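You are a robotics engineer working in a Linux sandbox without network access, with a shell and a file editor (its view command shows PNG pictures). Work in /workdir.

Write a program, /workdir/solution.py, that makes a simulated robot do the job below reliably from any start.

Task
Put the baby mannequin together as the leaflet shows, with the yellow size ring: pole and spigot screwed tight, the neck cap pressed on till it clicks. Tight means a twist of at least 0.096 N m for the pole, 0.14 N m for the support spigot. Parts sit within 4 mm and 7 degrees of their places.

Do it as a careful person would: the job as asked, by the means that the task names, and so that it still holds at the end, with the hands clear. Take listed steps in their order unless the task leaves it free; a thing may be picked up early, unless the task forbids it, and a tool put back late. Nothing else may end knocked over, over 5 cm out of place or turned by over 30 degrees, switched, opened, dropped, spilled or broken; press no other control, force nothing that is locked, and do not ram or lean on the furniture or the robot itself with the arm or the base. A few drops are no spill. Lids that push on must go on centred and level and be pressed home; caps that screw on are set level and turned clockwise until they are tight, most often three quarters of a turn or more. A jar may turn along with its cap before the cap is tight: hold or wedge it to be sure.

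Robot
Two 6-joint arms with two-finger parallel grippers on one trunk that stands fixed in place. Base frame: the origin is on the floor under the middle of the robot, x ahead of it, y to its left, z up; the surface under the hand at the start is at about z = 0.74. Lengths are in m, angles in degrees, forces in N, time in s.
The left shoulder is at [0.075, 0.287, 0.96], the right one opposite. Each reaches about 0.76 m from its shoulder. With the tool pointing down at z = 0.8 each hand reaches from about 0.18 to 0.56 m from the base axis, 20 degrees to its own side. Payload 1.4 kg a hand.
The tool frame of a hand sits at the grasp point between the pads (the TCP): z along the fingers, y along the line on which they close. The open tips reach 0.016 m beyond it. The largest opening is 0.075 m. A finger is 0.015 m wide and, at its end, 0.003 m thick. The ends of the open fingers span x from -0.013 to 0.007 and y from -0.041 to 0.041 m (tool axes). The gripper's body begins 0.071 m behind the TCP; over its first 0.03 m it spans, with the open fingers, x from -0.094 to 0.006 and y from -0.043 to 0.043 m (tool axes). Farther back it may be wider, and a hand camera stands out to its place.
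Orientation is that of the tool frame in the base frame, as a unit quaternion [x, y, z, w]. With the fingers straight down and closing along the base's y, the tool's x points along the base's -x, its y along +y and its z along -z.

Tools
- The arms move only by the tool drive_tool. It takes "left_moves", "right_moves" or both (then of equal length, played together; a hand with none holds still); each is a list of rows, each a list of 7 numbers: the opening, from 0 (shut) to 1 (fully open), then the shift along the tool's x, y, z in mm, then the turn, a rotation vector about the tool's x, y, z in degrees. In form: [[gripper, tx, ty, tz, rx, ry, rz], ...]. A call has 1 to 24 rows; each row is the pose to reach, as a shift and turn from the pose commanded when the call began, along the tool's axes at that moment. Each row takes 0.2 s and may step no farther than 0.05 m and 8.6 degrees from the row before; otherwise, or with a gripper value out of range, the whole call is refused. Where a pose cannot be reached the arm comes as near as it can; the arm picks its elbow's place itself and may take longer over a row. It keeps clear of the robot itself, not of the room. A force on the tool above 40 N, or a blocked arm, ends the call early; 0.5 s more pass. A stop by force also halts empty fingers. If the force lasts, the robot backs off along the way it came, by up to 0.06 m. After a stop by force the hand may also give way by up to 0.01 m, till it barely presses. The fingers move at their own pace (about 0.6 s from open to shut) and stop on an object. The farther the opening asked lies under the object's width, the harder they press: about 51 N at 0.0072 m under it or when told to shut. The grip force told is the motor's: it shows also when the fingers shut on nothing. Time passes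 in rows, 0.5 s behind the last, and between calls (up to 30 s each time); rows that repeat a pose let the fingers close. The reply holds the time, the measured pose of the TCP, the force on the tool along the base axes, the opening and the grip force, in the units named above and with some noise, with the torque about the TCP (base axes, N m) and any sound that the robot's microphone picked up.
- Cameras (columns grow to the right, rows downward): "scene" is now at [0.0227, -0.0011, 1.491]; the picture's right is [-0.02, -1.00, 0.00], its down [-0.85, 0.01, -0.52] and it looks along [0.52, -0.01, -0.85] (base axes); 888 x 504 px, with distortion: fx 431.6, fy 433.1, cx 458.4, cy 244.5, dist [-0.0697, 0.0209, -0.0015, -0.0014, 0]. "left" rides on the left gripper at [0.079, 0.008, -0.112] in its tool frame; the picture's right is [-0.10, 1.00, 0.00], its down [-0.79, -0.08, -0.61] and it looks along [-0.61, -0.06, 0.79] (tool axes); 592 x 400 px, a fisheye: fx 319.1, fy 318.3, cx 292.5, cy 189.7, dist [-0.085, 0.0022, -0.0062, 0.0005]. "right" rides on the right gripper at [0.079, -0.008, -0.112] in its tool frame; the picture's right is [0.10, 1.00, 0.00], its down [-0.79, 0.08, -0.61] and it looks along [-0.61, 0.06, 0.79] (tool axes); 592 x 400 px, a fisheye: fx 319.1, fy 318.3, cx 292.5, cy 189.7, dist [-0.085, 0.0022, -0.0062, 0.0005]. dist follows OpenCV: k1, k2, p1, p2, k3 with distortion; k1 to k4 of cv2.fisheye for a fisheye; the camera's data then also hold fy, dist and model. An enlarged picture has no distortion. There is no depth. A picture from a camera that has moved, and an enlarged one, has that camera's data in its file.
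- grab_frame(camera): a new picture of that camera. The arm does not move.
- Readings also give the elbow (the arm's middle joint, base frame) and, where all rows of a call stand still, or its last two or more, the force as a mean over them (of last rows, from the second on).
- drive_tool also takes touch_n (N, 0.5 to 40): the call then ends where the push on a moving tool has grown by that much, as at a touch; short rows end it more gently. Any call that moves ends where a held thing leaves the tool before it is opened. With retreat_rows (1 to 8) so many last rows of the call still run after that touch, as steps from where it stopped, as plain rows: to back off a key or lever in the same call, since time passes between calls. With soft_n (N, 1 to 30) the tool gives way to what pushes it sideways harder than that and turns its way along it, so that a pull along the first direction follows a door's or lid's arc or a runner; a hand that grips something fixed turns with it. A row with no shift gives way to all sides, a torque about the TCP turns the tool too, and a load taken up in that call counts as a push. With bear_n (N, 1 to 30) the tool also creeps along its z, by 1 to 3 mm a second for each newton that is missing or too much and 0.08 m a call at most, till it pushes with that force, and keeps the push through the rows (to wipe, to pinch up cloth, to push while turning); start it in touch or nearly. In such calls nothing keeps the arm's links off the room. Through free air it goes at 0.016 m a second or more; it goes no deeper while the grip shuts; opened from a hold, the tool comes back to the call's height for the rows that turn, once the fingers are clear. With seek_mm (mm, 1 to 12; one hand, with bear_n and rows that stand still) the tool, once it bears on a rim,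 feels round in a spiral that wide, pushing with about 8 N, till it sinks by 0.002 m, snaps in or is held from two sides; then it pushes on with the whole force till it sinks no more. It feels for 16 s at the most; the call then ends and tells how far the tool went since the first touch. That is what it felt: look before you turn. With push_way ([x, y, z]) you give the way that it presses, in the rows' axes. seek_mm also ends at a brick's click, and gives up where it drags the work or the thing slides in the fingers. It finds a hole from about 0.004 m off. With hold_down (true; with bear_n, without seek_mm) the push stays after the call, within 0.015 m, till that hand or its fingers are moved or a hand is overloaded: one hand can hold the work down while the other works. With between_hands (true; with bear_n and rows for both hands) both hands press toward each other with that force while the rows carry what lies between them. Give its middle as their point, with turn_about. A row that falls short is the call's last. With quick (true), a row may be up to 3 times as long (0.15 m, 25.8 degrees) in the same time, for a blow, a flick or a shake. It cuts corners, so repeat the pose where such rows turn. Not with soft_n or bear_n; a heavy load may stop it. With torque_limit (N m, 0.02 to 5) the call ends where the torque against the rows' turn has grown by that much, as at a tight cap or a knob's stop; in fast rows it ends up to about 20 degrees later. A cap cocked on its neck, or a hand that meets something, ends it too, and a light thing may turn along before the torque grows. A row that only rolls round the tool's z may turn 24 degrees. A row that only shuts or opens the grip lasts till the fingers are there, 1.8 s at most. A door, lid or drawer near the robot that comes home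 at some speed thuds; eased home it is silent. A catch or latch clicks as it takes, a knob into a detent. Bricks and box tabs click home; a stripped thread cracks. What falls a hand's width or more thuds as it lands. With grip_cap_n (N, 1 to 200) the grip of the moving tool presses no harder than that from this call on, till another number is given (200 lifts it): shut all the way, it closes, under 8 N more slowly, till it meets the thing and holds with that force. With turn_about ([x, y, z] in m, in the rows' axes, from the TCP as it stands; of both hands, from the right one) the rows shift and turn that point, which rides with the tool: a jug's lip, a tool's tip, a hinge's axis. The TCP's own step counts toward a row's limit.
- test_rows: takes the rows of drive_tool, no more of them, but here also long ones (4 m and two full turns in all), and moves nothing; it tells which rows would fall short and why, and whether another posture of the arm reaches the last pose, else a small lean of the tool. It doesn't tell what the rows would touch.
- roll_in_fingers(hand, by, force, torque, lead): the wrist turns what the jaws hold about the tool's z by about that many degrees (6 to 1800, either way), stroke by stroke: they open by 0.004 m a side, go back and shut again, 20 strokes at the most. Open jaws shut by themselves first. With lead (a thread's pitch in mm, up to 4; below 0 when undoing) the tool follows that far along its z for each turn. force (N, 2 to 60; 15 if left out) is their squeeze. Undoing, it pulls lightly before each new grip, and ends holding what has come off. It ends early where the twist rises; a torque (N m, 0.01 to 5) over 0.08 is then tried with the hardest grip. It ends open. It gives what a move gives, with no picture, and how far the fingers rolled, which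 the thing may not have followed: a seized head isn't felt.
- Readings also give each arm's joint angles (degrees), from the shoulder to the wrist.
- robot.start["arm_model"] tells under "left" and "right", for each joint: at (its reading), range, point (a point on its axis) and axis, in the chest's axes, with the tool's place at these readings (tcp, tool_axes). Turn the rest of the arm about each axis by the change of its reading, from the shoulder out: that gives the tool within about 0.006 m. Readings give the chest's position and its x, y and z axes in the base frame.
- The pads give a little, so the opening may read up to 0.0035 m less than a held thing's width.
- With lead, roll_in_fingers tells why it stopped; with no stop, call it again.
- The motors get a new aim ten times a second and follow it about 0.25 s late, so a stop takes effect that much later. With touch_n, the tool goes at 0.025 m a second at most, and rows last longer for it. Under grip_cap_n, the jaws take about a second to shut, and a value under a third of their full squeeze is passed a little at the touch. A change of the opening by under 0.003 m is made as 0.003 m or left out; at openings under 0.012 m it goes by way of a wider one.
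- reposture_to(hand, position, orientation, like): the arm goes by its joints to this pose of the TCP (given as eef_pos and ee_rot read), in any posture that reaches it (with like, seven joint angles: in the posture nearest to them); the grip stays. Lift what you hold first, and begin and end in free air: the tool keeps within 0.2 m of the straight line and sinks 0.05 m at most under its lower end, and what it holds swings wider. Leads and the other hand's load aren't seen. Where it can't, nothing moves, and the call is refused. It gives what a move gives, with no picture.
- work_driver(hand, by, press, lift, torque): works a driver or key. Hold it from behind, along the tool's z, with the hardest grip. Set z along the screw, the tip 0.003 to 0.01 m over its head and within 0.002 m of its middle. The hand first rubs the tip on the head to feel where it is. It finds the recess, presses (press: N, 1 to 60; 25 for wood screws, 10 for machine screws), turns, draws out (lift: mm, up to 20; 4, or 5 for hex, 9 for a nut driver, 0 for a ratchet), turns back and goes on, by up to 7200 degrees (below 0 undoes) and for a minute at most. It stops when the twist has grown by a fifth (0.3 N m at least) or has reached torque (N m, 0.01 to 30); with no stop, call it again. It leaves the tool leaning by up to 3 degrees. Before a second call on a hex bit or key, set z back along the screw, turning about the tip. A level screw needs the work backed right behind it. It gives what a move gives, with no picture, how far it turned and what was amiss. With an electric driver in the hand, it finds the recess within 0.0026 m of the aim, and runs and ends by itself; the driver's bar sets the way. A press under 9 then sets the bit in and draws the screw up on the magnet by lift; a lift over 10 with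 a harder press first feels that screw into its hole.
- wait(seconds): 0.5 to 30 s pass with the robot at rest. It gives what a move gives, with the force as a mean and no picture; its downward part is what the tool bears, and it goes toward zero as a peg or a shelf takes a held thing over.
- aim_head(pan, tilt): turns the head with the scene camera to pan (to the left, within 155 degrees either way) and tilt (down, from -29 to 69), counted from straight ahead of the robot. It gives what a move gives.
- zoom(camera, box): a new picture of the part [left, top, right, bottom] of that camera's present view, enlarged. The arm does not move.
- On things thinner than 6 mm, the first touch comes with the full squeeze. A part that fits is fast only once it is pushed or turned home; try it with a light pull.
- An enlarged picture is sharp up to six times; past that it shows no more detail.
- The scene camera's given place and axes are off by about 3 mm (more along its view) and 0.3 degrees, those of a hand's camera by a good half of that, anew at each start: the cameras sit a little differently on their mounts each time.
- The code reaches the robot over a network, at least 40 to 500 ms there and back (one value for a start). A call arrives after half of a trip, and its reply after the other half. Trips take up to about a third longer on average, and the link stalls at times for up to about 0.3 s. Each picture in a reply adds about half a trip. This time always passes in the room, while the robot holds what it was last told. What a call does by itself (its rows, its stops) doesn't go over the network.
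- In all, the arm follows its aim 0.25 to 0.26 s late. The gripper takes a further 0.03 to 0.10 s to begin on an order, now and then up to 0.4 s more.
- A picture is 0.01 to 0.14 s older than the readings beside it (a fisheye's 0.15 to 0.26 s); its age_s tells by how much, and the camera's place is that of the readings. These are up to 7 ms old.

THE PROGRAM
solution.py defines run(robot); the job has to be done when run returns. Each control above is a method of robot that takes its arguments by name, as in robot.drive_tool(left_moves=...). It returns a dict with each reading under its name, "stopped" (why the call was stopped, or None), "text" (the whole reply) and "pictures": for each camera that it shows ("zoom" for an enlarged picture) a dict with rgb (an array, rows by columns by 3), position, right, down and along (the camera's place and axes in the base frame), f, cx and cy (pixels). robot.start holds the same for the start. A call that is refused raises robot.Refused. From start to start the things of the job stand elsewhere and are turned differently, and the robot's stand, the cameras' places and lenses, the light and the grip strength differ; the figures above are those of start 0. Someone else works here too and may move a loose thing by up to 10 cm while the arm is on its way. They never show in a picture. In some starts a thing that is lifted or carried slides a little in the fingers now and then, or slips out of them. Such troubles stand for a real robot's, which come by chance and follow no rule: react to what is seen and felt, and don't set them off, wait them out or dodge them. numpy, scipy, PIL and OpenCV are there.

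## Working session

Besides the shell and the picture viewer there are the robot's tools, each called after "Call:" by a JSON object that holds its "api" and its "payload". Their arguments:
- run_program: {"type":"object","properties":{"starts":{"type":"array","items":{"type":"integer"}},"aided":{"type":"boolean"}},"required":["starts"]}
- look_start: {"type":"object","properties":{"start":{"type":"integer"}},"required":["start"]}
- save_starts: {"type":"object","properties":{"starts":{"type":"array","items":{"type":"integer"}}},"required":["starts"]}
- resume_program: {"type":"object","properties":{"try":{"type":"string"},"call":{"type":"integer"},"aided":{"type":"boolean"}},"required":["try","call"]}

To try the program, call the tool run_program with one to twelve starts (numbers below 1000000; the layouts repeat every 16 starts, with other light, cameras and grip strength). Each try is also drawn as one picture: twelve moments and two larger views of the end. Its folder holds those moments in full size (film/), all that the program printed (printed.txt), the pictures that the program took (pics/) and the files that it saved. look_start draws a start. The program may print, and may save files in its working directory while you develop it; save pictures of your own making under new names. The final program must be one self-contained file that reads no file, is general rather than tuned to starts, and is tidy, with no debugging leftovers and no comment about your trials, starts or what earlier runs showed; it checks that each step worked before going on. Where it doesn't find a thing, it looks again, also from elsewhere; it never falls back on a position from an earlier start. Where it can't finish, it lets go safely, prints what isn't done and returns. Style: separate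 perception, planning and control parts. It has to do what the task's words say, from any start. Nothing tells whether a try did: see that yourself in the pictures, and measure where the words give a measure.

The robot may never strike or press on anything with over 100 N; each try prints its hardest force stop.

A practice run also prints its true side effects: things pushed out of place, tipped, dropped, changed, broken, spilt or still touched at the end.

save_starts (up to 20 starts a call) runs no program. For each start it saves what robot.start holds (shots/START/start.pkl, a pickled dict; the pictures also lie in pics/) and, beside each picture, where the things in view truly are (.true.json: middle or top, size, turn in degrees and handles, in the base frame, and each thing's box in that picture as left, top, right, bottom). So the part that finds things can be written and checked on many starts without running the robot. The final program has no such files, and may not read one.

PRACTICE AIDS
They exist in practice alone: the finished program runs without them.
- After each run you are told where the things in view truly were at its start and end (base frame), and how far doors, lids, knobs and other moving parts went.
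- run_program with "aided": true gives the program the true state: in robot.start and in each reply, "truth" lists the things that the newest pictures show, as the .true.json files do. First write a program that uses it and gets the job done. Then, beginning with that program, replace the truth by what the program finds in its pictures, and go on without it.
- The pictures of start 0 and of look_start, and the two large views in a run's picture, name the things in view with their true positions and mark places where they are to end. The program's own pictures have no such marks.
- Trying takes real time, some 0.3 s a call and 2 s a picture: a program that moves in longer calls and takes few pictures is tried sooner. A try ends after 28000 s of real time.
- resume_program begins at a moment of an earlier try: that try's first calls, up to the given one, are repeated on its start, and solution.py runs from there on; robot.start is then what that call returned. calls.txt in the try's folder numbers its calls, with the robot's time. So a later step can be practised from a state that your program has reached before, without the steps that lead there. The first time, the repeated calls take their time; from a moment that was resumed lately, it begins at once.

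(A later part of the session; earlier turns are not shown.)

```bash
cd /workdir && cat src/65_insert.py src/70_skills.py
```

```text
class Insertion:
    """Brings the part in a hand down onto its host, till it has this pose in the host's frame."""
    HOVER = 7 * MM

    def __init__(self, drive, host, seat):
        self.cell, self.hand, self.drive = drive.cell, drive.hand, drive
        self.body, self.host, self.joint = self.hand.load, host, JOINTS[self.hand.load.name]
        self.seat = seat
        if not self.joint.ways:
            turned = inv(host.world()) @ self.body.world()
            self.seat = pose(rot(swing(turned[:3, 2], UP)) @ turned[:3, :3], seat[:3, 3])
        self.inward = unit((self.hand.base() - host.world())[:3, 3] * (1, 1, 0))
        self.side = self.across = None
        self.take_side(max(self.sides(), key=self.take_side))

    def sides(self):
        """The sides from which the part may be drawn to the mouth."""
        if self.joint.ways and self.joint.tilt:
            return [way * unit((self.host.world() @ self.seat)[:3, 1] * (1, 1, 0)) for way in (1, -1)]
        return spins(8)[:, :3, :3] @ self.inward

    def take_side(self, side):
        """Gives how well this side suits the arm: best is that of its shoulder."""
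        self.side, self.across = side, np.cross(UP, side)
        tools = np.array([self.tool(UP * height, self.joint.tilt) for height in (2 * self.HOVER, -self.HOVER)])
        return min(self.hand.margin(self.hand.rough(tools)).min() / DEG, 4) + side @ self.inward

    def lip(self):
        return apply(self.body.T, self.joint.lip)

    def mouth(self):
        return apply(self.host.world() @ self.seat, self.joint.lip) + UP * self.joint.travel

    def gap(self):
        return apply(self.hand.tool.T, self.lip()) - self.mouth()

    def tool(self, gap, tilt=0.0):
        """The tool's pose with the part's lip so far from the mouth, dipping on the chosen side."""
        R = rot(self.across * tilt) @ (self.host.world() @ self.seat)[:3, :3]
        return pose(R, self.mouth() + gap) @ shift(-self.joint.lip) @ inv(self.body.T)

    def look(self, reach=2.5 * MM, from_head=False):
        cell, body, hand = self.cell, self.body, self.hand
        point, limb = apply(body.world(), self.joint.lip), body.name == "arm"
        views = [cell.view(hand), cell.view(hand, point, 0.1 if limb else max(0.08, 2 * body.shape.radius))]
        if from_head or limb or body.shape.radius > 0.085:
            views.append(cell.view(None, point, 0.1 if limb else 2 * body.shape.radius + 0.06))
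        cell.confirm(views, [body, self.host.chain()[-1]], [hand], reach)

    def look_anew(self):
        """Looks after a touch, which may have moved the part in the fingers, and its host."""
        for body in [self.body, *self.cell.family(self.host)]:
            body.unsettle()
        self.look(5 * MM, True)

    def entered(self):
        return self.gap()[2] < -self.joint.bite

    def hover(self, aim):
        """Holds the part over its mouth, so that lowering it by the shoulder lands it at the aim."""
        drive, joint = self.drive, self.joint
        J = self.hand.jacobian(self.lip())[:3, 1]
        for _ in range(3):
            if not 0 < self.gap()[2] < 2 * self.HOVER or norm(drive.landing(self.lip(), self.mouth() + aim)[1]) > 6 * MM:
                drive.reach(self.tool(aim + J / J[2] * self.HOVER, joint.tilt), self.lip(), 3 * MM)
            self.look()
            gaps(self, "hover")
            if norm(drive.landing(self.lip(), self.mouth() + aim)[1]) < 1.4 * joint.within:
                break
            drive.steer(self.lip(), self.mouth() + aim, joint.within)

    def hook(self):
        """Draws the tilted part over the rim till it catches and sinks."""
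        for pull in (1.5, 2.5, 3.5, 4.5):
            gap = self.gap()
            if self.entered() or gap @ self.side < -2.5 * MM:
                break
            path = [self.tool(gap - self.side * 2.5 * MM - UP * 1.5 * MM, self.joint.tilt)]
            self.drive.push(self.lip(), -pull * self.side - 1.5 * UP, path, 2 * self.across, 0.5 * MM)
            gaps(self, "drawn")

    def stir(self):
        for way in (self.across, self.side):
            if not self.entered():
                self.drive.push(self.lip(), -2 * UP, [self.tool(self.gap() - UP * 4 * MM)], 3 * way, 0.4 * MM)
                gaps(self, "stirred")

    def withdraw(self):
        if self.hand.load and self.gap()[2] < self.HOVER:
            T = shift(UP * (0.012 - self.gap()[2])) @ self.hand.tool.T
            self.drive.reach(T, self.lip(), 4 * MM, 0.004, free=False)

    def enter(self, aside):
        joint = self.joint
        aim = self.side * joint.offset + aside
        self.drive.reach(self.tool(aim + UP * 1.3 * self.HOVER, joint.tilt), self.lip(), 6 * MM)
        self.hover(aim)
        self.drive.lower(self.lip(), self.mouth() + aim, min(joint.bite, 4 * MM) if joint.tilt else joint.bite, 3.0)
        gaps(self, "lowered")
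        if joint.tilt:
            self.hook()
        if not joint.tilt or joint.ways:
            self.stir()
        return self.entered()

    def left_to_go(self):
        return self.gap()[2] + self.joint.travel

    def settle(self):
        """Rights the part and pushes it down to its seat; tells whether it got there."""
        joint, gap = self.joint, self.gap()
        path = [self.tool(gap * (1, 1, 0) + UP * max(gap[2] - 3 * MM, -joint.travel))] if joint.tilt else []
        self.drive.push(self.lip(), -0.5 * UP, path + [self.tool(-UP * (joint.travel + MM))], pace=2.5 * MM)
        gaps(self, "slid")
        if self.body.name == "cap":
            return self.press()
        for way in (self.across, self.side):
            if self.left_to_go() > 2.5 * MM:
                self.drive.push(self.lip(), -joint.force * UP, [self.tool(-UP * joint.travel)], 1.5 * way, 1.5 * MM)
                gaps(self, "pushed")
        self.drive.relax()
        self.look_anew()
        gaps(self, "seen")
        return self.left_to_go() < 3 * MM and norm(self.gap()[:2]) < 3 * MM

    def press(self):
        """Presses harder and harder till there is a click."""
        clicks = self.cell.clicks
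        for force in (8, 14, 20, 26, 32):
            if self.cell.clicks == clicks:
                with contextlib.suppress(Stopped):
                    self.drive.push(self.lip(), -force * UP)
                gaps(self, f"pressed {force}")
        self.drive.relax()
        return self.cell.clicks > clicks

    def run(self):
        try:
            for aside in (0, 0.8, -0.8):
                self.look_anew()
                if self.enter(self.across * aside * MM) and self.settle():
                    return
                self.withdraw()
        except Trouble:
            self.withdraw()
            raise
        raise Trouble(f"the {self.body.name} does not go on")


class Screwing:
    """Turns a part that stands on its thread, stroke by stroke, till it is tight."""
    OPENING, BEARING = 0.044, 4.0

    def __init__(self, drive, body, first, last):
        self.cell, self.hand, self.drive, self.body = drive.cell, drive.hand, drive, body
        self.first, self.last, self.foot = first, last, body.chain()[-1]
        self.needed, height = THREADS[body.name]
        self.level = apply(body.world(), UP * height)[2] - 2 * MM

    def tool(self, azimuth, rise=0.0):
        return pose(leaning(azimuth, 0), (*self.foot.world()[:2, 3], self.level + rise))

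    def azimuth(self):
        middle = (self.first + self.last) / 2
        return middle + wrap(yaw_of(self.hand.tool.T) + np.pi - middle)

    def twist(self, by):
        """Turns the tool clockwise about the thread, bearing down meanwhile; gives the torque it meets."""
        hand, drive, T = self.hand, self.drive, self.hand.tool.T
        angles = np.linspace(0, -by, int(by / (7 * DEG)) + 2)
        postures = np.array([hand.solve(turn(UP * a, self.foot.world()[:3, 3]) @ T) for a in angles])
        bearing = [hand.linkage.jacobian(q)[2] * -self.BEARING / drive.STIFFNESS for q in postures[1:]]
        aims = drive.led(postures)[0] + bearing
        return drive.command([*aims, aims[-1]])[hand.name + "_torque"][2]

    def take(self):
        """Shuts the fingers on the part at the stroke's beginning."""
        hand, drive = self.hand, self.drive
        self.foot.unsettle(0.5)
        self.cell.confirm([self.cell.view(hand)], [self.foot], [hand], 3 * MM)
        drive.reach(self.tool(self.first), within=4 * MM)
        drive.trim(self.tool(self.first, hand.tool.T[2, 3] - self.level), within=1.5 * MM, tries=3)
        drive.set_grip(0, grip_cap_n=200)
        if hand.width < 0.012:
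            raise Trouble(f"the {self.body.name} is not between the fingers")

    def run(self):
        drive, torques, turned, tight = self.drive, [], 0.0, False
        while turned < (TURNS + 2.5) * 2 * np.pi and not tight:
            self.take()
            count = int((self.first - self.last) / (50 * DEG)) + 1
            for left in range(count, 0, -1):
                before = self.azimuth()
                torques.append(self.twist((before - self.last) / left))
                turned += before - self.azimuth()
                tight = len(torques) > 8 and min(torques[-3:]) > np.median(torques[:-3]) + self.needed + 0.02
                if tight:
                    break
            note("  stroke", turned / 2 / np.pi, np.array(torques[-(count - left + 1):]), self.hand.width / MM, self.hand.squeeze, truth(self.cell, self.body), truth(self.cell, self.foot))
            drive.relax()
            drive.set_grip(self.OPENING)
            if not tight:
                drive.follow([self.hand.solve(self.tool(a)) for a in np.linspace(self.azimuth(), self.first, 20)], 0.04)
        drive.retreat(UP * 0.05)
        return tight


# ======================================================================================
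# Control: handling the parts
# ======================================================================================

class Handling:
    """Takes, carries, passes and sets down parts."""
    PARKED = np.array([-62, 4, 96, 78, 90, 0]) * DEG

    def __init__(self, cell, planner):
        self.cell, self.planner = cell, planner
        self.drives = {hand: Drive(cell, hand) for hand in cell.hands}

    def travel_to(self, hand, actual):
        drive = self.drives[hand]
        way = self.planner.room(hand).route(actual, drive.grip * OPEN)
        drive.follow([q - hand.bias(q - hand.bias(q)) for q in way], 0.02 if hand.load else 0.03)

    def travel(self, hand, T):
        self.travel_to(hand, hand.solve(T) + hand.bias(hand.solve(T)))

    def park(self, *hands):
        for hand in hands:
            if np.abs(hand.q - self.PARKED).max() > 8 * DEG:
                self.travel_to(hand, self.PARKED + hand.bias(self.PARKED))

    def back_off(self, hand, by=Grasps.BACKS[-1]):
        self.drives[hand].retreat(hand.tool.T[:3, 2] * -by)

    def look_at_load(self, hand):
        hand.load.unsettle()
        self.cell.confirm(self.cell.views_of(hand.load, hand), [hand.load], [hand])

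    def grip(self, hold, body):
        """Shuts the fingers on a part, which then moves with them."""
        hand, drive = hold.hand, self.drives[hold.hand]
        T = body.world() @ hold.T
        drive.trim(T, within=1.2 * MM)
        note("  trimmed", twist(inv(T) @ hand.tool.T) * 1e3)
        drive.set_grip(0, grip_cap_n=200)
        note("  width", hand.width / MM, hold.width / MM, hand.squeeze)
        if not -8 * MM < hand.width - hold.width < 4 * MM:
            drive.set_grip(hold.width + 2 * Grasps.SPARE)
            self.back_off(hand)
            raise Trouble(f"the fingers have missed the {body.name}")
        body.join(hand.tool)
        body.T = shift(-EY * apply(body.T, hold.T[:3, 3])[1]) @ body.T
        hand.load = body

    def pick(self, hold, body):
        """Takes a part and lifts it, unless a close look shows it to lie much otherwise than was thought."""
        cell, hand, drive = self.cell, hold.hand, self.drives[hold.hand]
        expected = body.world() @ hold.T
        self.park(cell.other(hand))
        self.planner.tried.append((hand, expected))
        drive.grip = self.planner.opening(hold, body) / OPEN
        self.travel(hand, expected @ shift(UP * -Grasps.BACKS[-1]))
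        body.unsettle(0.5)
        views = cell.views_of(body, hand)
        if body.name in LYING:
            cell.observe(views, [], [hand])
            if cell.reconsider(body, views + [cell.view(hand, body.middle(), 3 * body.shape.radius)]):
                return
        cell.confirm(views, [body], [hand])
        if norm((body.world() @ hold.T - expected)[:3, 3]) > 8 * MM:
            return
        drive.line(body.world() @ hold.T @ shift(UP * -0.02))
        cell.confirm(cell.views_of(body, hand), [body], [hand], 3 * MM)
        drive.line(body.world() @ hold.T)
        self.grip(hold, body)
        drive.retreat(UP * 0.04, free=False)
        self.look_at_load(hand)

    def release(self, hand, parent=None):
        body = hand.load
        opening = self.planner.opening(Hold(hand, inv(body.T), hand.width + 2 * MM), body)
        body.join(parent)
        hand.load = None
        self.drives[hand].set_grip(opening)
        self.back_off(hand)

    def lower_to_table(self, hand, goal):
        """Sets the load down from just above this pose, and lets it go."""
        body, drive = hand.load, self.drives[hand]
        drive.reach(shift(UP * 5 * MM) @ goal @ inv(body.T), within=4 * MM)
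        for _ in range(3):
            down = UP * (TABLE_Z - 2 * MM - body.lowest())
            drive.push(apply(body.T, body.shape.centre), -1.5 * UP, [shift(down) @ hand.tool.T])
            if body.lowest() < TABLE_Z + 1.5 * MM:
                break
        drive.relax()
        note("  put down", twist(inv(goal) @ body.world()) * 1e3)
        self.release(hand)
        if body.name not in LYING and body.T[2, 2] > np.cos(15 * DEG):
            body.T = pose(rot(swing(body.T[:3, 2], UP)) @ body.T[:3, :3], (*body.T[:2, 3], TABLE_Z))
        body.spread = 2 * body.slack()

    def put_down(self, hand, goal):
        body = hand.load
        self.travel(hand, shift(UP * 0.04) @ goal @ inv(body.T))
        self.look_at_load(hand)
        self.lower_to_table(hand, goal)
        self.cell.confirm(self.cell.views_of(body, hand), [body], [hand], 7 * MM)

    def hand_over(self, hold, body):
        cell, taker, giver = self.cell, hold.hand, self.cell.other(hold.hand)
        place = self.planner.meeting(Hold(giver, inv(body.T), giver.width), hold, self.planner.rooms([body]))
        self.park(taker)
        self.travel(giver, place @ inv(body.T))
        self.look_at_load(giver)
        self.drives[taker].grip = 1.0
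        self.travel(taker, body.world() @ hold.T @ shift(UP * -0.06))
        for back in (0.025, 0):
            cell.confirm([cell.view(giver), *cell.views_of(body, taker)], [body], cell.hands)
            self.drives[taker].line(body.world() @ hold.T @ shift(UP * -back))
        self.grip(hold, body)
        giver.load = None
        self.drives[giver].set_grip(OPEN)
        self.back_off(giver, 0.06)
        self.park(giver)
        self.look_at_load(taker)

    def shove(self, nudge, body):
        """Pushes or draws a part along the table with shut fingers."""
        cell, hand, drive = self.cell, nudge.hand, self.drives[nudge.hand]
        self.park(cell.other(hand))
        drive.grip, middle = 0.0, body.middle()
        self.travel(hand, nudge.tool @ shift(UP * -Grasps.BACKS[-1]))
        for back in (0.015, 0):
            cell.confirm(cell.views_of(body, hand), [body], [hand])
            drive.line(shift(body.middle() - middle) @ nudge.tool @ shift(UP * -back))
        begin = shift(body.middle() - middle) @ nudge.tool
        drive.trim(begin, Nudge.TIP, 1.5 * MM)
        for t in (0.5, 1):
            drive.line(shift(nudge.move * t) @ begin, 0.005, free=False)
        body.T = shift(nudge.move - unit(nudge.move) * 6 * MM) @ body.T
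        drive.retreat(UP * 0.02 - hand.tool.T[:3, 2] * 0.02)
        body.unsettle(3)
        cell.confirm(cell.views_of(body, hand), [body], [hand], 10 * MM)

    def fetch(self, body, goals, rise=0.04, exact=True, depth=0):
        """Gets a part into a hand that can take it to one of the goal poses; gives that hand and pose."""
        cell, planner = self.cell, self.planner
        for _ in range(14):
            hand = cell.holder_of(body)
            hindrance = None if hand or depth > 1 else planner.hindrance(body)
            if hindrance:
                self.set_aside(hindrance, body.middle(), depth + 1)
                continue
            plan = planner.plan(body, goals, rise, exact)
            planned(cell, body, plan)
            if plan.goal is None:
                nudge = None if hand else planner.nudge(body)
                if nudge is None:
                    break
                self.shove(nudge, body)
            elif not hand:
                self.pick(plan.holds[0], body)
            elif len(plan.holds) > 1:
                self.hand_over(plan.holds[1], body)
            elif plan.final:
                return hand, plan.goal
            else:
                self.put_down(hand, plan.goal)
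        raise Trouble(f"found no way to handle the {body.name}")

    def set_aside(self, body, away=None, depth=0):
        """Moves a part to a free place where it can be taken well when it is its turn."""
        note("set aside", body.name)
        places, rooms = self.planner.free_places(body, 6, away), self.planner.later_rooms(body)
        handy = [T for T in places if self.planner.effort(body, rooms, T) < 2.5]
        self.put_down(*self.fetch(body, handy or places, exact=False, depth=depth))

    def unload(self, hand):
        """Sets down whatever a hand holds, even if it is not sure how that sits in the fingers."""
        body = hand.load
        body.unsettle(2)
        self.cell.observe(self.cell.views_of(body, hand), [body], [hand], 8 * MM)
        goal = self.planner.landing_place(hand)
        self.travel(hand, shift(UP * 0.04) @ goal @ inv(body.T))
        self.lower_to_table(hand, goal)

    def recover(self):
        """Leaves both hands empty and parked."""
        for hand in sorted(self.cell.hands, key=lambda hand: hand.load is not None):
            drive = self.drives[hand]
            drive.relax()
            if not hand.load and np.abs(hand.q - self.PARKED).max() > 8 * DEG:
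                if hand.width > 4 * MM and drive.grip == 0:
                    drive.set_grip(hand.width + Grasps.SPARE)
                if self.planner.room(hand).gap(hand.actual(), tool_balls(hand.width)) < 0.015:
                    self.back_off(hand)
            if hand.load:
                self.unload(hand)
            self.park(hand)
```

```bash
cd /workdir && cat src/80_job.py dev/harness.py dev/show.sh dev/build.sh exp/e30.py
```

```text
# ======================================================================================
# The job
# ======================================================================================

class Assembly:
    STEPS = (("cover", 1), ("pole", 1), ("yellow", 1), ("spigot", 1), ("hip", 1), ("waist", 1), ("chest", 1),
             ("arm", 1), ("arm", 2), ("neck", 1), ("cap", 1))
    LOOKOUTS = np.array([(10, 9, 91, 80, 94, -65), (26, 12, 82, 62, 76, -31), (17, 10, 89, 79, 90, 2),
                         (15, 23, 67, 80, 95, 34)]) * DEG
    TRIES = 7

    def __init__(self, robot):
        self.cell = Cell(robot)
        self.planner = Planner(self.cell)
        self.handling = Handling(self.cell, self.planner)
        self.tight = []

    def survey(self):
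        """Finds the things from the head, then from both hands, which also shows how the arms truly stand."""
        cell, handling = self.cell, self.handling
        for drive in handling.drives.values():
            drive.follow([handling.PARKED])
        cell.call("aim_head", pan=8, tilt=56)
        views = [cell.survey()]
        for hand in cell.hands:
            mounted = False
            for q in self.LOOKOUTS:
                handling.travel_to(hand, q + hand.bias(q))
                mounted = mounted or cell.find_mount(hand)
                views.append(cell.locate(hand))
            handling.park(hand)
        cell.things = [body for body in cell.things if body.name not in LYING]
        self.explore(views, ORDER + ("foot",))

    def explore(self, views, names):
        """Looks for what is missing, from more and more sides, till all things of these names are found."""
        cell, handling = self.cell, self.handling
        for _ in range(7):
            hideouts = cell.seek(views)
            if not len(hideouts) or not set(names) & set(cell.missing()):
                break
            hand, posture = self.planner.vantage(hideouts, views)
            handling.park(cell.other(hand))
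            handling.travel_to(hand, posture)
            views.append(cell.locate(hand))
        handling.park(*cell.hands)

    def review(self, name):
        """Makes sure where the things are, and above all those of this name."""
        cell = self.cell
        self.handling.park(*cell.hands)
        if cell.strays(cell.overview(800.0)) or set(ORDER) & set(cell.missing()):
            view = cell.overview().freeze()
            for body in cell.strays(view):
                note("stray", truth(cell, body))
                if len(cell.family(body)) > 1:
                    cell.trace(body, [view])
                else:
                    cell.forget(body)
            self.explore([view], (name, "foot"))
        if not cell.named("foot"):
            raise Trouble("the foot is not to be seen")

    def place_foot(self):
        foot = self.cell.named("foot")[0]
        place = self.planner.foot_place(foot)
        if place is not None and not self.planner.tried:
            self.handling.put_down(*self.handling.fetch(foot, [place], exact=False))

    def clear_the_way(self):
        """Moves the parts that would be hard to take once the mannequin has grown."""
        planner = self.planner
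        for body in [b for b in self.cell.things if b.name in ORDER[ORDER.index("hip") + 1:]]:
            later = planner.effort(body, planner.later_rooms(body))
            if later > planner.HARD and planner.effort(body, planner.rooms([body])) < later - 2:
                self.handling.set_aside(body)

    def mount(self, name):
        cell, handling, joint = self.cell, self.handling, JOINTS[name]
        host = cell.mounted(joint.host)[0]
        body, goals = self.planner.next_part(name)
        before = host.world()
        hand, goal = handling.fetch(body, goals, joint.rise)
        self.planner.tried.append((hand, goal @ inv(body.T)))
        handling.travel(hand, shift(UP * joint.rise) @ goal @ inv(body.T))
        insertion = Insertion(handling.drives[hand], host, inv(before) @ goal)
        insertion.run()
        handling.release(hand, host)
        body.T, body.spread = insertion.seat.copy(), body.slack()
        self.check_seat(body, hand)

    def check_seat(self, body, hand):
        """Takes a part for loose again if it is not seen to be home."""
        cell, host, seat = self.cell, body.parent, body.T.copy()
        for member in cell.family(body):
            member.unsettle()
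        body.spread = body.leeway(1.5, 2)
        seen = cell.observe(cell.views_of(body, hand), [body], [hand], 4 * MM)
        off, askew = norm(apply(body.T, body.shape.centre) - apply(seat, body.shape.centre)), angle(body.T[:3, 2], UP)
        note("  seat", seen, off / MM, askew / DEG, truth(cell, body), truth(cell, host))
        if not seen or off > 4 * MM or askew > 7 * DEG:
            body.join(None)
            raise Trouble(f"the {body.name} is not home")
        body.T, body.spread = seat, body.slack()

    def screw(self, body):
        cell, handling = self.cell, self.handling
        hand, first, last = self.planner.strokes(body, apply(body.world(), UP * (THREADS[body.name][1] - 2 * MM)))
        note("screw", hand.name, first / DEG, last / DEG)
        screwing = Screwing(handling.drives[hand], body, first, last)
        handling.park(cell.other(hand))
        handling.drives[hand].grip = screwing.OPENING / OPEN
        handling.travel(hand, screwing.tool(first, 0.05))
        cell.confirm([cell.view(hand), cell.view(hand, body.middle(), 0.1)], [body], [hand], 4 * MM)
        if not screwing.run():
            raise Trouble(f"the {body.name} does not get tight")
        body.T = pose(rot(UP * yaw_of(body.T)), JOINTS[body.name].seat[:3, 3] - UP * TURNS * PITCH)
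        self.tight.append(body)

    def undone(self):
        return [(name, count) for name, count in self.STEPS if len(self.cell.mounted(name)) < count
                or name in THREADS and self.cell.mounted(name)[0] not in self.tight]

    def do(self, name, count):
        self.review(name)
        if len(self.cell.mounted(name)) < count:
            if name == "cover":
                self.place_foot()
            if name == "hip":
                self.clear_the_way()
            self.mount(name)
        if name in THREADS:
            self.screw(self.cell.mounted(name)[0])
        self.planner.tried.clear()

    def run(self):
        self.survey()
        tries = Counter()
        while self.undone() and tries[self.undone()[0]] < self.TRIES:
            step = self.undone()[0]
            tries[step] += 1
            stage(self, step)
            try:
                self.do(*step)
            except Trouble as trouble:
                print(f"The {step[0]}: {trouble}.")
                stage(self, "trouble")
                self.recover()
        self.recover()

    def recover(self):
        for _ in range(3):
            try:
                return self.handling.recover()
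            except Trouble as trouble:
                print(f"While letting go: {trouble}.")


def run(robot):
    assembly = Assembly(robot)
    try:
        assembly.run()
    except Trouble as trouble:
        print(f"Cannot go on: {trouble}.")
    left = [name for name, _ in assembly.undone()]
    print("Not done: " + ", ".join(left) + "." if left else "The mannequin is put together.")

# ---------------------------------------------------------------- dev harness
import pickle, os, time, sys, traceback
from PIL import Image
np.set_printoptions(precision=2, suppress=True, linewidth=170)
NAMES={'mannequin foot':'foot','cover ring':'cover','yellow size ring':'yellow','hip piece':'hip','waist piece':'waist','chest piece':'chest','neck piece':'neck','mannequin arm':'arm','pole':'pole','support spigot':'spigot','neck cap':'cap','peg board':'board','arm holder':'holder','blue size ring':'blue'}
_out=open('out.txt','w');_print=print;START=int(os.getcwd().split('start')[-1]) if 'start' in os.getcwd() else -1
def _r(x): return round(float(x),2) if isinstance(x,(float,np.floating)) else type(x)(_r(y) for y in x) if isinstance(x,(list,tuple)) else x
def note(*a): _print(*[_r(x) for x in a],file=_out,flush=True)
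def print(*a):
    note('PRINT',*a)
    if a[0].startswith(('Not done','The mannequin is','Cannot')): _print(*a)
class Spy:
    def __init__(s,robot): s.r=robot;s.start=robot.start;s.Refused=robot.Refused;s.n=0;s.log=[];s.truth=robot.start.get('truth');s.last=robot.start;s.spent={};s.t0=time.time();s.time=0
    def __getattr__(s,k):
        def f(**a):
            t=time.time();r=getattr(s.r,k)(**a);s.n+=1;s.last=r;u=s.spent.setdefault(k,[0,0]);u[0]+=1;u[1]+=time.time()-t;s.time=r.get('time',s.time)
            if r.get('truth') and r.get('pictures'): s.truth=r['truth']+[t for t in s.truth or [] if t['name'] not in [u['name'] for u in r['truth']]]
            s.log.append((s.n,k,a,{x:y for x,y in r.items() if x not in('pictures','truth')}));return r
        return f
_vi=View.__init__
def _keep(self,picture,*a): _vi(self,picture,*a);self.rgb=picture['rgb']
View.__init__=_keep
def rgb_of(v):
    w,b,g=cv2.split(v.tones)[:3];m=b-g/3;return (np.exp(cv2.merge([m+w/2,m+g,m-w/2]))-10).clip(0,255).astype(np.uint8)
def draw(view,fit=None,bodies=()):
    big=view.rgb.shape[:2]!=view.tones.shape[:2];img=rgb_of(view) if big else view.rgb.copy()
    es=[e for e in fit.edges if e.view is view] if fit else [Edges(view,b,list(bodies),.002,300) for b in bodies]
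    for e in es:
        if not e.count: continue
        P=view.project(apply(e.body.world(),e.local));fo=e.found if fit else np.ones(len(P))
        for p,f in zip(P,fo): cv2.circle(img,tuple(int(x) for x in p*16),14,(0,255,0) if f>.4 else (255,0,0),-1,cv2.LINE_AA,4)
    return img
def sheet(name,imgs):
    im=Image.new('RGB',(sum(i.shape[1] for i in imgs),max(i.shape[0] for i in imgs)));x=0
    for i in imgs: im.paste(Image.fromarray(i),(x,0));x+=i.shape[1]
    im.save(name+'.jpg',quality=85)
def truth(cell,b):
    ts=[t for t in cell.robot.truth or [] if NAMES.get(t['name'])==b.name]
    if not ts: return f'<{b.name} {np.round(b.middle()*1e3).astype(int)} t{np.degrees(angle(b.world()[:3,2],UP)):.0f}>'
    t=min(ts,key=lambda t:norm(t['centre']-b.middle()))
    return f"<{b.name} {np.round(np.array(t['centre'])*1e3).astype(int)} y{t['yaw']:.0f} t{t['tilt']} err {np.round((b.middle()-t['centre'])/MM,1)} t{np.degrees(angle(b.world()[:3,2],UP)):.0f}>"
def mark(body,*a): body.marks=a
def report(cell,views,sought,hands,priors,fit,scale):
    bad=any(fit.denies(b) for b in [*sought,*[None]*bool(hands)])
    if hands or bad or scale:
        moved={id(p.frame):p.miss() for p in priors}
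        note(f'    @{cell.robot.n} look{"*" if scale else ""}{" DENIED" if bad else ""} all {fit.support()[0]:.2f}',*[f'{h.name[0]}{norm(moved[id(h.tool)][:3])/MM:.1f}' for h in hands],
             *[f"{b.name} {[round(float(fit.support(b,v)[0]),2) for v in views]} n{fit.support(b)[1]:.0f} d{norm(moved[id(b)][:3])/MM:.1f}/{norm(moved[id(b)][3:])/DEG:.1f} {truth(cell,b)}" for b in sought])
        sheet(f'{cell.robot.n:04d}_{"_".join(b.name for b in sought)}{"_wide" if scale else ""}',[draw(v,fit) for v in views])
def heard(r):
    s=' | '.join(l for l in r['text'].split('\n') if not any(l.startswith(k) for k in('left_','right_','chest','head','time','truth','left joints','right joints')))[:400]
    if s.strip(): note('    HEARD',s)
def gaps(ins,what):
    g=ins.gap()/MM;note(f'  @{ins.cell.robot.n} {what}',np.array([g@ins.side,g@ins.across,g[2]]),f'of {ins.joint.travel/MM:.0f}',ins.hand.force)
def planned(cell,body,plan):
    note(f'plan {body.name} @{cell.robot.n} cpu{time.process_time():.0f}',plan.cost,[f'{h.hand.name[0]} w{h.width/MM:.0f} t{np.degrees(angle((body.world()@h.T)[:3,2],-UP)):.0f}' for h in plan.holds],plan.final,plan.goal is not None and (plan.goal[:3,3]/MM).astype(int))
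def save_state(job,name):
    c=job.cell;fr={id(h.tool):h.name for h in c.hands};fr.update({id(b):i for i,b in enumerate(c.things)})
    d=dict(n=c.robot.n,head=c.head.T,things=[(b.name,b.T,b.spread,fr.get(id(b.parent)),b in job.tight) for b in c.things],table={k:v for k,v in vars(c.table).items() if k!='points'},tried=[(h.name,T) for h,T in job.planner.tried],
      hands=[({k:getattr(h,k) for k in('errors','covariance','lash','mount','q','width')},fr.get(id(h.load)),{k:v for k,v in vars(job.handling.drives[h]).items() if k not in('cell','hand')}) for h in c.hands])
    pickle.dump(d,open(name+'.pkl','wb'))
def stage(job,step):
    r=job.cell.robot;name=step if isinstance(step,str) else f'{step[0]}{step[1]}'
    if name=='trouble': note(*traceback.format_exc().split('\n')[-12:-1:2])
    note(f'===== {name} @{r.n} sim {r.time:.0f} real {time.time()-r.t0:.0f} cpu {time.process_time():.0f}');save_state(job,f'state_{r.n:04d}_{name}')
def restore(job,d,now=None):
    c=job.cell;c.head=Frame(d['head']);c.things=[Body(n,SHAPES[n],T) for n,T,*_ in d['things']];c.table=t=Table.__new__(Table);vars(t).update(d['table'])
    t.points=np.dstack([np.moveaxis(np.indices(t.SIZE),0,-1)*t.CELL+t.CORNER,np.full(t.SIZE,TABLE_Z)])
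    fr={h.name:h.tool for h in c.hands};fr.update(dict(enumerate(c.things)))
    for b,(_,_,sp,par,tight) in zip(c.things,d['things']): b.spread=sp;b.parent=fr.get(par);job.tight+=[b]*tight
    job.planner.tried=[(c.hands[HANDS.index(n)],T) for n,T in d['tried']]
    for h,(v,load,dr) in zip(c.hands,d['hands']):
        vars(h).update(v);h.load=fr.get(load);vars(job.handling.drives[h]).update(dr);h._place()
        if now: h.read(now)
def finish(r):
    pickle.dump(r.log,open('log.pkl','wb'));import resource
    note('END sim',r.time,'real',round(time.time()-r.t0),'cpu',round(time.process_time()),'MB',resource.getrusage(0).ru_maxrss//1024,{k:(n,round(t)) for k,(n,t) in r.spent.items()})
_run=run;RESUME=None
def run(robot):
    spy=Spy(robot)
    if RESUME:
        d=pickle.load(open(RESUME,'rb'));now=spy.start;spy.start=pickle.load(open(os.path.dirname(RESUME)+'/start.pkl','rb'));spy.n=d['n'];Assembly.survey=lambda job: restore(job,d,now)
    pickle.dump(spy.start,open('start.pkl','wb'))
    try: _run(spy)
    except Exception: note(traceback.format_exc());raise
    finally: finish(spy)
#!/bin/bash
# dev/show.sh RUN_startS from to [all]: log lines between call numbers
python - "$@" <<'PY'
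import sys,re
d,a,b=sys.argv[1],int(sys.argv[2]),int(sys.argv[3]);full=len(sys.argv)>4;n=0
for l in open(f'/workdir/runs/{d}/out.txt'):
    m=re.search(r'@(\d+)',l)
    if m: n=int(m.group(1))
    if a<=n<=b and 'locate' not in l and (full or not re.match(r'    @\d+ look all',l)) and 'reconsider' not in l[:12] or a<=n<=b and full and 'reconsider' in l:
        l=re.sub(r' +',' ',l.rstrip());l=l.replace('[ ','[').replace(' ]',']')
        if 'File "' in l: l='  TB '+' '.join(re.findall(r'in (\w+)',l))
        if not full: l=re.sub(r' <foot [^>]*>','',l)
        print(l[:230])
PY
#!/bin/bash
# dev/build.sh [experiment.py]: solution.py = src + harness (+ experiment);  dev/build.sh final: src without the dev lines
cd /workdir
if [ "$1" = final ]; then cat src/*.py | grep -v -E '^\s*(note|report|mark|heard|gaps|planned|stage)\(' > solution.py
else cat src/*.py dev/harness.py $1 > solution.py; fi
python -c "import ast;ast.parse(open('solution.py').read())"
if START%16 in (4,5,6,7):
    Cell.mounted=lambda s,name:[b for b in s.named(name) if b.chain()[-1] in s.named('hip')]
    Assembly.STEPS=(('waist',1),('chest',1),('neck',1),('cap',1),('arm',1),('arm',2)) if START%2 else Assembly.STEPS[5:]
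```

```bash
cd /workdir && for s in 48 49 50 51 52 53 54 55; do echo "--- $s"; grep -E "^(=====|PRINT|END)" runs/030_start$s/out.txt | grep -v "===== trouble" | cut -c1-130; done
```

```text
--- 48
===== cover1 @38 sim 61 real 140 cpu 38
===== pole1 @113 sim 170 real 292 cpu 44
===== yellow1 @260 sim 425 real 637 cpu 53
PRINT The yellow: the yellow is not home.
===== yellow1 @361 sim 564 real 856 cpu 60
PRINT The yellow: found no free way for the arm.
PRINT While letting go: found no free way for the arm.
PRINT While letting go: found no free way for the arm.
PRINT While letting go: found no free way for the arm.
===== yellow1 @397 sim 640 real 1038 cpu 127
PRINT The yellow: found no free way for the arm.
PRINT While letting go: found no free way for the arm.
PRINT While letting go: found no free way for the arm.
PRINT While letting go: found no free way for the arm.
===== yellow1 @409 sim 725 real 1329 cpu 222
PRINT The yellow: found no free way for the arm.
PRINT While letting go: found no free way for the arm.
PRINT While letting go: found no free way for the arm.
PRINT While letting go: found no free way for the arm.
===== yellow1 @421 sim 804 real 1627 cpu 316
PRINT The yellow: found no free way for the arm.
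PRINT While letting go: found no free way for the arm.
PRINT While letting go: found no free way for the arm.
PRINT While letting go: found no free way for the arm.
===== yellow1 @433 sim 889 real 1949 cpu 420
PRINT The yellow: found no free way for the arm.
PRINT While letting go: found no free way for the arm.
PRINT While letting go: found no free way for the arm.
PRINT While letting go: found no free way for the arm.
===== yellow1 @445 sim 976 real 2229 cpu 528
PRINT The yellow: found no free way for the arm.
PRINT While letting go: found no free way for the arm.
PRINT While letting go: found no free way for the arm.
PRINT While letting go: found no free way for the arm.
PRINT While letting go: found no free way for the arm.
PRINT While letting go: found no free way for the arm.
PRINT While letting go: found no free way for the arm.
PRINT Not done: yellow, spigot, hip, waist, chest, arm, arm, neck, cap.
END sim 1138.6 real 2669 cpu 700 MB 408 {'drive_tool': (269, 1584), 'aim_head': (1, 1), 'grab_frame': (88, 117), 'zoom': (111, 111
--- 49
===== cover1 @38 sim 62 real 168 cpu 40
===== pole1 @98 sim 151 real 290 cpu 45
===== yellow1 @273 sim 450 real 710 cpu 62
PRINT The yellow: the yellow does not go on.
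===== yellow1 @425 sim 675 real 1101 cpu 84
===== spigot1 @469 sim 728 real 1224 cpu 88
PRINT The spigot: a pose is out of reach.
===== spigot1 @592 sim 888 real 1597 cpu 105
===== hip1 @734 sim 1150 real 2089 cpu 118
===== waist1 @805 sim 1241 real 2235 cpu 129
===== chest1 @851 sim 1287 real 2308 cpu 132
===== arm1 @981 sim 1424 real 2536 cpu 138
PRINT The arm: the arm is not where it was.
PRINT While letting go: found no free way for the arm.
PRINT While letting go: found no free way for the arm.
PRINT While letting go: found no free way for the arm.
===== arm1 @1038 sim 1560 real 2830 cpu 265
PRINT The arm: found no free way for the arm.
PRINT While letting go: found no free way for the arm.
PRINT While letting go: found no free way for the arm.
PRINT While letting go: found no free way for the arm.
===== arm1 @1050 sim 1657 real 3089 cpu 410
PRINT The arm: found no free way for the arm.
PRINT While letting go: found no free way for the arm.
PRINT While letting go: found no free way for the arm.
PRINT While letting go: found no free way for the arm.
===== arm1 @1062 sim 1755 real 3348 cpu 554
===== arm2 @1097 sim 1834 real 3493 cpu 586
===== neck1 @1183 sim 1967 real 3714 cpu 599
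===== cap1 @1224 sim 2018 real 3790 cpu 604
PRINT The cap: the cap or the foot is not where it was.
===== cap1 @1346 sim 2214 real 4107 cpu 617
PRINT The cap: the fingers have missed the cap.
===== cap1 @1373 sim 2253 real 4149 cpu 619
PRINT The cap: the cap is not where it was.
===== cap1 @1385 sim 2271 real 4170 cpu 621
PRINT The cap: the cap is not where it was.
===== cap1 @1396 sim 2286 real 4189 cpu 623
PRINT The cap: the cap is not where it was.
===== cap1 @1408 sim 2304 real 4209 cpu 625
PRINT The cap: the cap is not where it was.
===== cap1 @1420 sim 2320 real 4228 cpu 626
PRINT The cap: the cap is not where it was.
PRINT Not done: cap.
END sim 2337.0 real 4247 cpu 628 MB 916 {'drive_tool': (877, 2961), 'aim_head': (1, 1), 'grab_frame': (225, 253), 'zoom': (330, 30
--- 50
===== cover1 @38 sim 66 real 172 cpu 40
===== pole1 @119 sim 186 real 332 cpu 46
PRINT The pole: the pole does not go on.
===== pole1 @223 sim 339 real 555 cpu 58
PRINT The pole: the pole is not where it was.
===== pole1 @237 sim 359 real 581 cpu 62
PRINT The pole: the pole has slipped out of the fingers.
===== pole1 @283 sim 412 real 656 cpu 69
PRINT The pole: the pole does not go on.
===== pole1 @441 sim 639 real 995 cpu 90
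===== yellow1 @605 sim 918 real 1520 cpu 100
PRINT The yellow: the yellow does not go on.
===== yellow1 @719 sim 1094 real 1917 cpu 109
PRINT The yellow: the yellow does not go on.
===== yellow1 @839 sim 1274 real 2218 cpu 121
===== spigot1 @888 sim 1339 real 2323 cpu 126
PRINT The spigot: a pose is out of reach.
===== spigot1 @961 sim 1451 real 2478 cpu 135
===== hip1 @1101 sim 1716 real 2875 cpu 144
===== waist1 @1152 sim 1781 real 2964 cpu 148
===== chest1 @1207 sim 1842 real 3054 cpu 152
===== arm1 @1303 sim 1960 real 3221 cpu 157
PRINT The arm: found no free way for the arm.
PRINT While letting go: found no free way for the arm.
PRINT While letting go: found no free way for the arm.
PRINT While letting go: found no free way for the arm.
===== arm1 @1366 sim 2143 real 3618 cpu 336
===== arm2 @1405 sim 2231 real 3753 cpu 344
===== neck1 @1516 sim 2400 real 4001 cpu 362
PRINT The neck: found no free way for the arm.
===== neck1 @1558 sim 2481 real 4106 cpu 387
===== cap1 @1614 sim 2548 real 4211 cpu 392
PRINT The cap: found no free way for the arm.
===== cap1 @1651 sim 2619 real 4304 cpu 414
PRINT The cap: the cap or the foot is not where it was.
PRINT While letting go: the left arm was stopped: stopped in row 15 (left hand): the force on the tool passed its limit at 40 N (t
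PRINT While letting go: the left arm was stopped: stopped in row 23 (left hand): the force on the tool passed its limit at 40 N (t
PRINT While letting go: the left arm was stopped: stopped in row 23 (left hand): the force on the tool passed its limit at 43 N (t
===== cap1 @1788 sim 2860 real 4789 cpu 431
PRINT The cap: the cap does not go on.
PRINT While letting go: a pose is out of reach.
PRINT While letting go: a pose is out of reach.
PRINT While letting go: a pose is out of reach.
===== cap1 @1959 sim 3131 real 5387 cpu 445
PRINT The cap: found no free way for the arm.
PRINT While letting go: a pose is out of reach.
PRINT While letting go: a pose is out of reach.
PRINT While letting go: a pose is out of reach.
===== cap1 @1980 sim 3183 real 5491 cpu 472
PRINT The cap: found no free way for the arm.
PRINT While letting go: a pose is out of reach.
PRINT While letting go: a pose is out of reach.
PRINT While letting go: a pose is out of reach.
===== cap1 @2001 sim 3237 real 5601 cpu 501
PRINT The cap: found no free way for the arm.
PRINT While letting go: a pose is out of reach.
PRINT While letting go: a pose is out of reach.
PRINT While letting go: a pose is out of reach.
===== cap1 @2022 sim 3292 real 5722 cpu 531
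PRINT The cap: found no free way for the arm.
PRINT While letting go: a pose is out of reach.
PRINT While letting go: a pose is out of reach.
PRINT While letting go: a pose is out of reach.
PRINT While letting go: a pose is out of reach.
PRINT While letting go: a pose is out of reach.
PRINT While letting go: a pose is out of reach.
PRINT Not done: cap.
END sim 3374.7 real 5882 cpu 564 MB 934 {'drive_tool': (1260, 4282), 'aim_head': (1, 1), 'grab_frame': (304, 371), 'zoom': (498, 5
--- 51
===== cover1 @40 sim 71 real 178 cpu 38
===== pole1 @81 sim 148 real 288 cpu 42
PRINT The pole: the pole does not go on.
===== pole1 @312 sim 512 real 854 cpu 64
PRINT The pole: the pole does not go on.
===== pole1 @469 sim 751 real 1284 cpu 85
PRINT The pole: the pole does not go on.
===== pole1 @587 sim 924 real 1721 cpu 100
===== yellow1 @761 sim 1246 real 2251 cpu 122
PRINT The yellow: the yellow or the foot is not where it was.
===== yellow1 @842 sim 1388 real 2473 cpu 130
PRINT The yellow: the yellow does not go on.
===== yellow1 @936 sim 1547 real 2734 cpu 140
PRINT The yellow: the yellow or the foot is not where it was.
===== yellow1 @1002 sim 1655 real 2901 cpu 149
PRINT The yellow: the yellow does not go on.
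===== yellow1 @1111 sim 1836 real 3186 cpu 160
===== spigot1 @1156 sim 1899 real 3285 cpu 164
PRINT The spigot: a pose is out of reach.
===== spigot1 @1215 sim 2003 real 3422 cpu 173
===== hip1 @1359 sim 2278 real 3833 cpu 182
===== waist1 @1406 sim 2337 real 3918 cpu 185
===== chest1 @1456 sim 2397 real 4007 cpu 189
===== arm1 @1533 sim 2492 real 4164 cpu 193
===== arm2 @1591 sim 2572 real 4290 cpu 202
===== neck1 @1669 sim 2693 real 4481 cpu 210
PRINT The neck: the neck is not where it was.
===== neck1 @1694 sim 2759 real 4571 cpu 232
PRINT The neck: found no way to handle the neck.
===== neck1 @1733 sim 2848 real 4714 cpu 272
PRINT The neck: the neck is not where it was.
===== neck1 @1777 sim 2916 real 4812 cpu 286
PRINT The neck: found no free way for the arm.
===== neck1 @1842 sim 3051 real 5020 cpu 340
PRINT The neck: found no free way for the arm.
===== neck1 @1849 sim 3083 real 5077 cpu 367
===== cap1 @1897 sim 3149 real 5197 cpu 377
PRINT The cap: the cap or the foot is not where it was.
PRINT While letting go: the left arm was stopped: stopped in row 16 (left hand): the force on the tool passed its limit at 40 N (t
PRINT While letting go: the left arm was stopped: stopped in row 4 (left hand): the force on the tool passed its limit at 40 N (th
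PRINT While letting go: the left arm was stopped: stopped in row 4 (left hand): the force on the tool passed its limit at 40 N (th
===== cap1 @2035 sim 3401 real 5719 cpu 397
PRINT The cap: the cap or the foot is not where it was.
PRINT While letting go: the left arm was stopped: stopped in row 5 (left hand): the force on the tool passed its limit at 41 N (th
PRINT While letting go: the left arm was stopped: stopped in row 15 (left hand): the force on the tool passed its limit at 42 N (t
PRINT While letting go: the left arm was stopped: stopped in row 24 (left hand): the force on the tool passed its limit at 42 N (t
===== cap1 @2073 sim 3484 real 5876 cpu 410
PRINT The cap: the cap or the foot is not where it was.
===== cap1 @2104 sim 3563 real 6005 cpu 418
PRINT The cap: found no way to handle the cap.
===== cap1 @2124 sim 3578 real 6041 cpu 424
PRINT The cap: found no way to handle the cap.
===== cap1 @2131 sim 3584 real 6053 cpu 425
PRINT The cap: found no way to handle the cap.
===== cap1 @2138 sim 3589 real 6064 cpu 426
PRINT The cap: found no way to handle the cap.
PRINT Not done: cap.
END sim 3597.1 real 6077 cpu 427 MB 985 {'drive_tool': (1297, 4349), 'aim_head': (1, 2), 'grab_frame': (320, 457), 'zoom': (529, 7
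--- 52
===== waist1 @38 sim 59 real 131 cpu 39
===== chest1 @84 sim 129 real 228 cpu 44
===== arm1 @165 sim 213 real 362 cpu 48
PRINT The arm: the arm does not go on.
===== arm1 @297 sim 417 real 711 cpu 64
===== arm2 @354 sim 478 real 822 cpu 71
PRINT The arm: found no free way for the arm.
PRINT While letting go: found no free way for the arm.
PRINT While letting go: found no free way for the arm.
PRINT While letting go: found no free way for the arm.
===== arm2 @422 sim 656 real 1149 cpu 185
PRINT The arm: found no free way for the arm.
PRINT While letting go: found no free way for the arm.
PRINT While letting go: found no free way for the arm.
PRINT While letting go: found no free way for the arm.
===== arm2 @425 sim 731 real 1314 cpu 270
PRINT The arm: found no free way for the arm.
PRINT While letting go: found no free way for the arm.
PRINT While letting go: found no free way for the arm.
PRINT While letting go: found no free way for the arm.
===== arm2 @428 sim 797 real 1459 cpu 342
PRINT The arm: found no free way for the arm.
PRINT While letting go: found no free way for the arm.
PRINT While letting go: found no free way for the arm.
PRINT While letting go: found no free way for the arm.
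===== arm2 @432 sim 872 real 1636 cpu 420
PRINT The arm: found no free way for the arm.
PRINT While letting go: found no free way for the arm.
PRINT While letting go: found no free way for the arm.
PRINT While letting go: found no free way for the arm.
===== arm2 @435 sim 944 real 1802 cpu 501
PRINT The arm: found no free way for the arm.
PRINT While letting go: found no free way for the arm.
PRINT While letting go: found no free way for the arm.
PRINT While letting go: found no free way for the arm.
===== arm2 @438 sim 1020 real 1978 cpu 585
PRINT The arm: found no free way for the arm.
PRINT While letting go: found no free way for the arm.
PRINT While letting go: found no free way for the arm.
PRINT While letting go: found no free way for the arm.
PRINT While letting go: found no free way for the arm.
PRINT While letting go: found no free way for the arm.
PRINT While letting go: found no free way for the arm.
PRINT Not done: arm, neck, cap.
END sim 1161.8 real 2288 cpu 734 MB 823 {'drive_tool': (264, 1210), 'aim_head': (1, 1), 'grab_frame': (68, 91), 'zoom': (111, 102)
--- 53
===== waist1 @38 sim 59 real 175 cpu 46
===== chest1 @81 sim 127 real 265 cpu 51
===== neck1 @128 sim 171 real 343 cpu 53
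PRINT The neck: found no free way for the arm.
PRINT While letting go: found no free way for the arm.
PRINT While letting go: found no free way for the arm.
===== neck1 @176 sim 334 real 725 cpu 205
===== cap1 @220 sim 385 real 813 cpu 211
PRINT The cap: the cap does not go on.
PRINT While letting go: found no free way for the arm.
PRINT While letting go: found no free way for the arm.
PRINT While letting go: found no free way for the arm.
===== cap1 @411 sim 681 real 1453 cpu 272
PRINT The cap: found no free way for the arm.
PRINT While letting go: found no free way for the arm.
PRINT While letting go: found no free way for the arm.
PRINT While letting go: found no free way for the arm.
===== cap1 @414 sim 745 real 1593 cpu 336
PRINT The cap: found no free way for the arm.
PRINT While letting go: found no free way for the arm.
PRINT While letting go: found no free way for the arm.
PRINT While letting go: found no free way for the arm.
===== cap1 @417 sim 814 real 1755 cpu 410
PRINT The cap: found no free way for the arm.
PRINT While letting go: found no free way for the arm.
PRINT While letting go: found no free way for the arm.
PRINT While letting go: found no free way for the arm.
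===== cap1 @420 sim 884 real 1913 cpu 486
PRINT The cap: found no free way for the arm.
PRINT While letting go: found no free way for the arm.
PRINT While letting go: found no free way for the arm.
PRINT While letting go: found no free way for the arm.
===== cap1 @423 sim 955 real 2058 cpu 562
PRINT The cap: found no free way for the arm.
PRINT While letting go: found no free way for the arm.
PRINT While letting go: found no free way for the arm.
PRINT While letting go: found no free way for the arm.
===== cap1 @426 sim 1028 real 2228 cpu 640
PRINT The cap: found no free way for the arm.
PRINT While letting go: found no free way for the arm.
PRINT While letting go: found no free way for the arm.
PRINT While letting go: found no free way for the arm.
PRINT While letting go: found no free way for the arm.
PRINT While letting go: found no free way for the arm.
PRINT While letting go: found no free way for the arm.
PRINT Not done: cap, arm, arm.
END sim 1157.9 real 2470 cpu 770 MB 407 {'drive_tool': (266, 1346), 'aim_head': (1, 1), 'grab_frame': (69, 93), 'zoom': (96, 79)}
--- 54
===== waist1 @38 sim 56 real 127 cpu 38
===== chest1 @82 sim 117 real 217 cpu 42
===== arm1 @158 sim 187 real 326 cpu 45
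PRINT The arm: the arm does not go on.
===== arm1 @311 sim 434 real 748 cpu 63
===== arm2 @362 sim 493 real 850 cpu 73
PRINT The arm: the arm is not where it was.
===== arm2 @388 sim 539 real 908 cpu 82
===== neck1 @487 sim 642 real 1088 cpu 92
===== cap1 @532 sim 703 real 1235 cpu 99
PRINT The cap: the cap does not go on.
PRINT While letting go: the left arm was stopped: stopped in row 24 (left hand): the force on the tool passed its limit at 42 N (t
PRINT While letting go: the left arm was stopped: stopped in row 22 (left hand): the force on the tool passed its limit at 43 N (t
PRINT While letting go: the left arm was stopped: stopped in row 19 (left hand): the force on the tool passed its limit at 43 N (t
===== cap1 @745 sim 1028 real 2082 cpu 120
PRINT The cap: found no free way for the arm.
PRINT While letting go: the left arm was stopped: stopped in row 19 (left hand): the force on the tool passed its limit at 42 N (t
PRINT While letting go: the left arm was stopped: stopped in row 19 (left hand): the force on the tool passed its limit at 42 N (t
PRINT While letting go: the left arm was stopped: stopped in row 20 (left hand): the force on the tool passed its limit at 44 N (t
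===== cap1 @781 sim 1144 real 2326 cpu 172
PRINT The cap: found no free way for the arm.
PRINT While letting go: the left arm was stopped: stopped in row 20 (left hand): the force on the tool passed its limit at 43 N (t
PRINT While letting go: the left arm was stopped: stopped in row 20 (left hand): the force on the tool passed its limit at 43 N (t
PRINT While letting go: the left arm was stopped: stopped in row 19 (left hand): the force on the tool passed its limit at 42 N (t
===== cap1 @817 sim 1260 real 2548 cpu 222
PRINT The cap: found no free way for the arm.
PRINT While letting go: the left arm was stopped: stopped in row 21 (left hand): the force on the tool passed its limit at 42 N (t
PRINT While letting go: the left arm was stopped: stopped in row 24 (left hand): the force on the tool passed its limit at 42 N (t
PRINT While letting go: the left arm was stopped: stopped in row 24 (left hand): the force on the tool passed its limit at 41 N (t
===== cap1 @853 sim 1378 real 2748 cpu 271
PRINT The cap: found no free way for the arm.
PRINT While letting go: the left arm was stopped: stopped in row 23 (left hand): the force on the tool passed its limit at 44 N (t
PRINT While letting go: the cap has slipped out of the fingers.
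===== cap1 @876 sim 1462 real 2901 cpu 330
PRINT The cap: the cap does not go on.
PRINT While letting go: a pose is out of reach.
PRINT While letting go: a pose is out of reach.
PRINT While letting go: a pose is out of reach.
===== cap1 @1070 sim 1767 real 3400 cpu 363
PRINT The cap: the cap or the hip is not where it was.
PRINT Not done: cap.
END sim 1859.4 real 3544 cpu 383 MB 975 {'drive_tool': (711, 2696), 'aim_head': (1, 1), 'grab_frame': (150, 170), 'zoom': (243, 20
--- 55
===== waist1 @38 sim 66 real 178 cpu 47
PRINT The waist: found no free way for the arm.
PRINT While letting go: a pose is out of reach.
PRINT While letting go: a pose is out of reach.
PRINT While letting go: a pose is out of reach.
===== waist1 @69 sim 146 real 303 cpu 78
PRINT The waist: found no free way for the arm.
PRINT While letting go: a pose is out of reach.
PRINT While letting go: a pose is out of reach.
PRINT While letting go: a pose is out of reach.
===== waist1 @81 sim 172 real 363 cpu 96
PRINT The waist: found no free way for the arm.
PRINT While letting go: a pose is out of reach.
PRINT While letting go: a pose is out of reach.
PRINT While letting go: a pose is out of reach.
===== waist1 @93 sim 198 real 420 cpu 114
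PRINT The waist: found no free way for the arm.
PRINT While letting go: a pose is out of reach.
PRINT While letting go: a pose is out of reach.
PRINT While letting go: a pose is out of reach.
===== waist1 @105 sim 225 real 477 cpu 133
PRINT The waist: found no free way for the arm.
PRINT While letting go: a pose is out of reach.
PRINT While letting go: a pose is out of reach.
PRINT While letting go: a pose is out of reach.
===== waist1 @117 sim 253 real 535 cpu 153
PRINT The waist: found no free way for the arm.
PRINT While letting go: a pose is out of reach.
PRINT While letting go: a pose is out of reach.
PRINT While letting go: a pose is out of reach.
===== waist1 @129 sim 280 real 591 cpu 172
PRINT The waist: found no free way for the arm.
PRINT While letting go: a pose is out of reach.
PRINT While letting go: a pose is out of reach.
PRINT While letting go: a pose is out of reach.
PRINT While letting go: a pose is out of reach.
PRINT While letting go: a pose is out of reach.
PRINT While letting go: a pose is out of reach.
PRINT Not done: waist, chest, neck, cap, arm, arm.
END sim 319.0 real 671 cpu 195 MB 796 {'drive_tool': (66, 295), 'aim_head': (1, 3), 'grab_frame': (41, 66), 'zoom': (45, 47)}
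```

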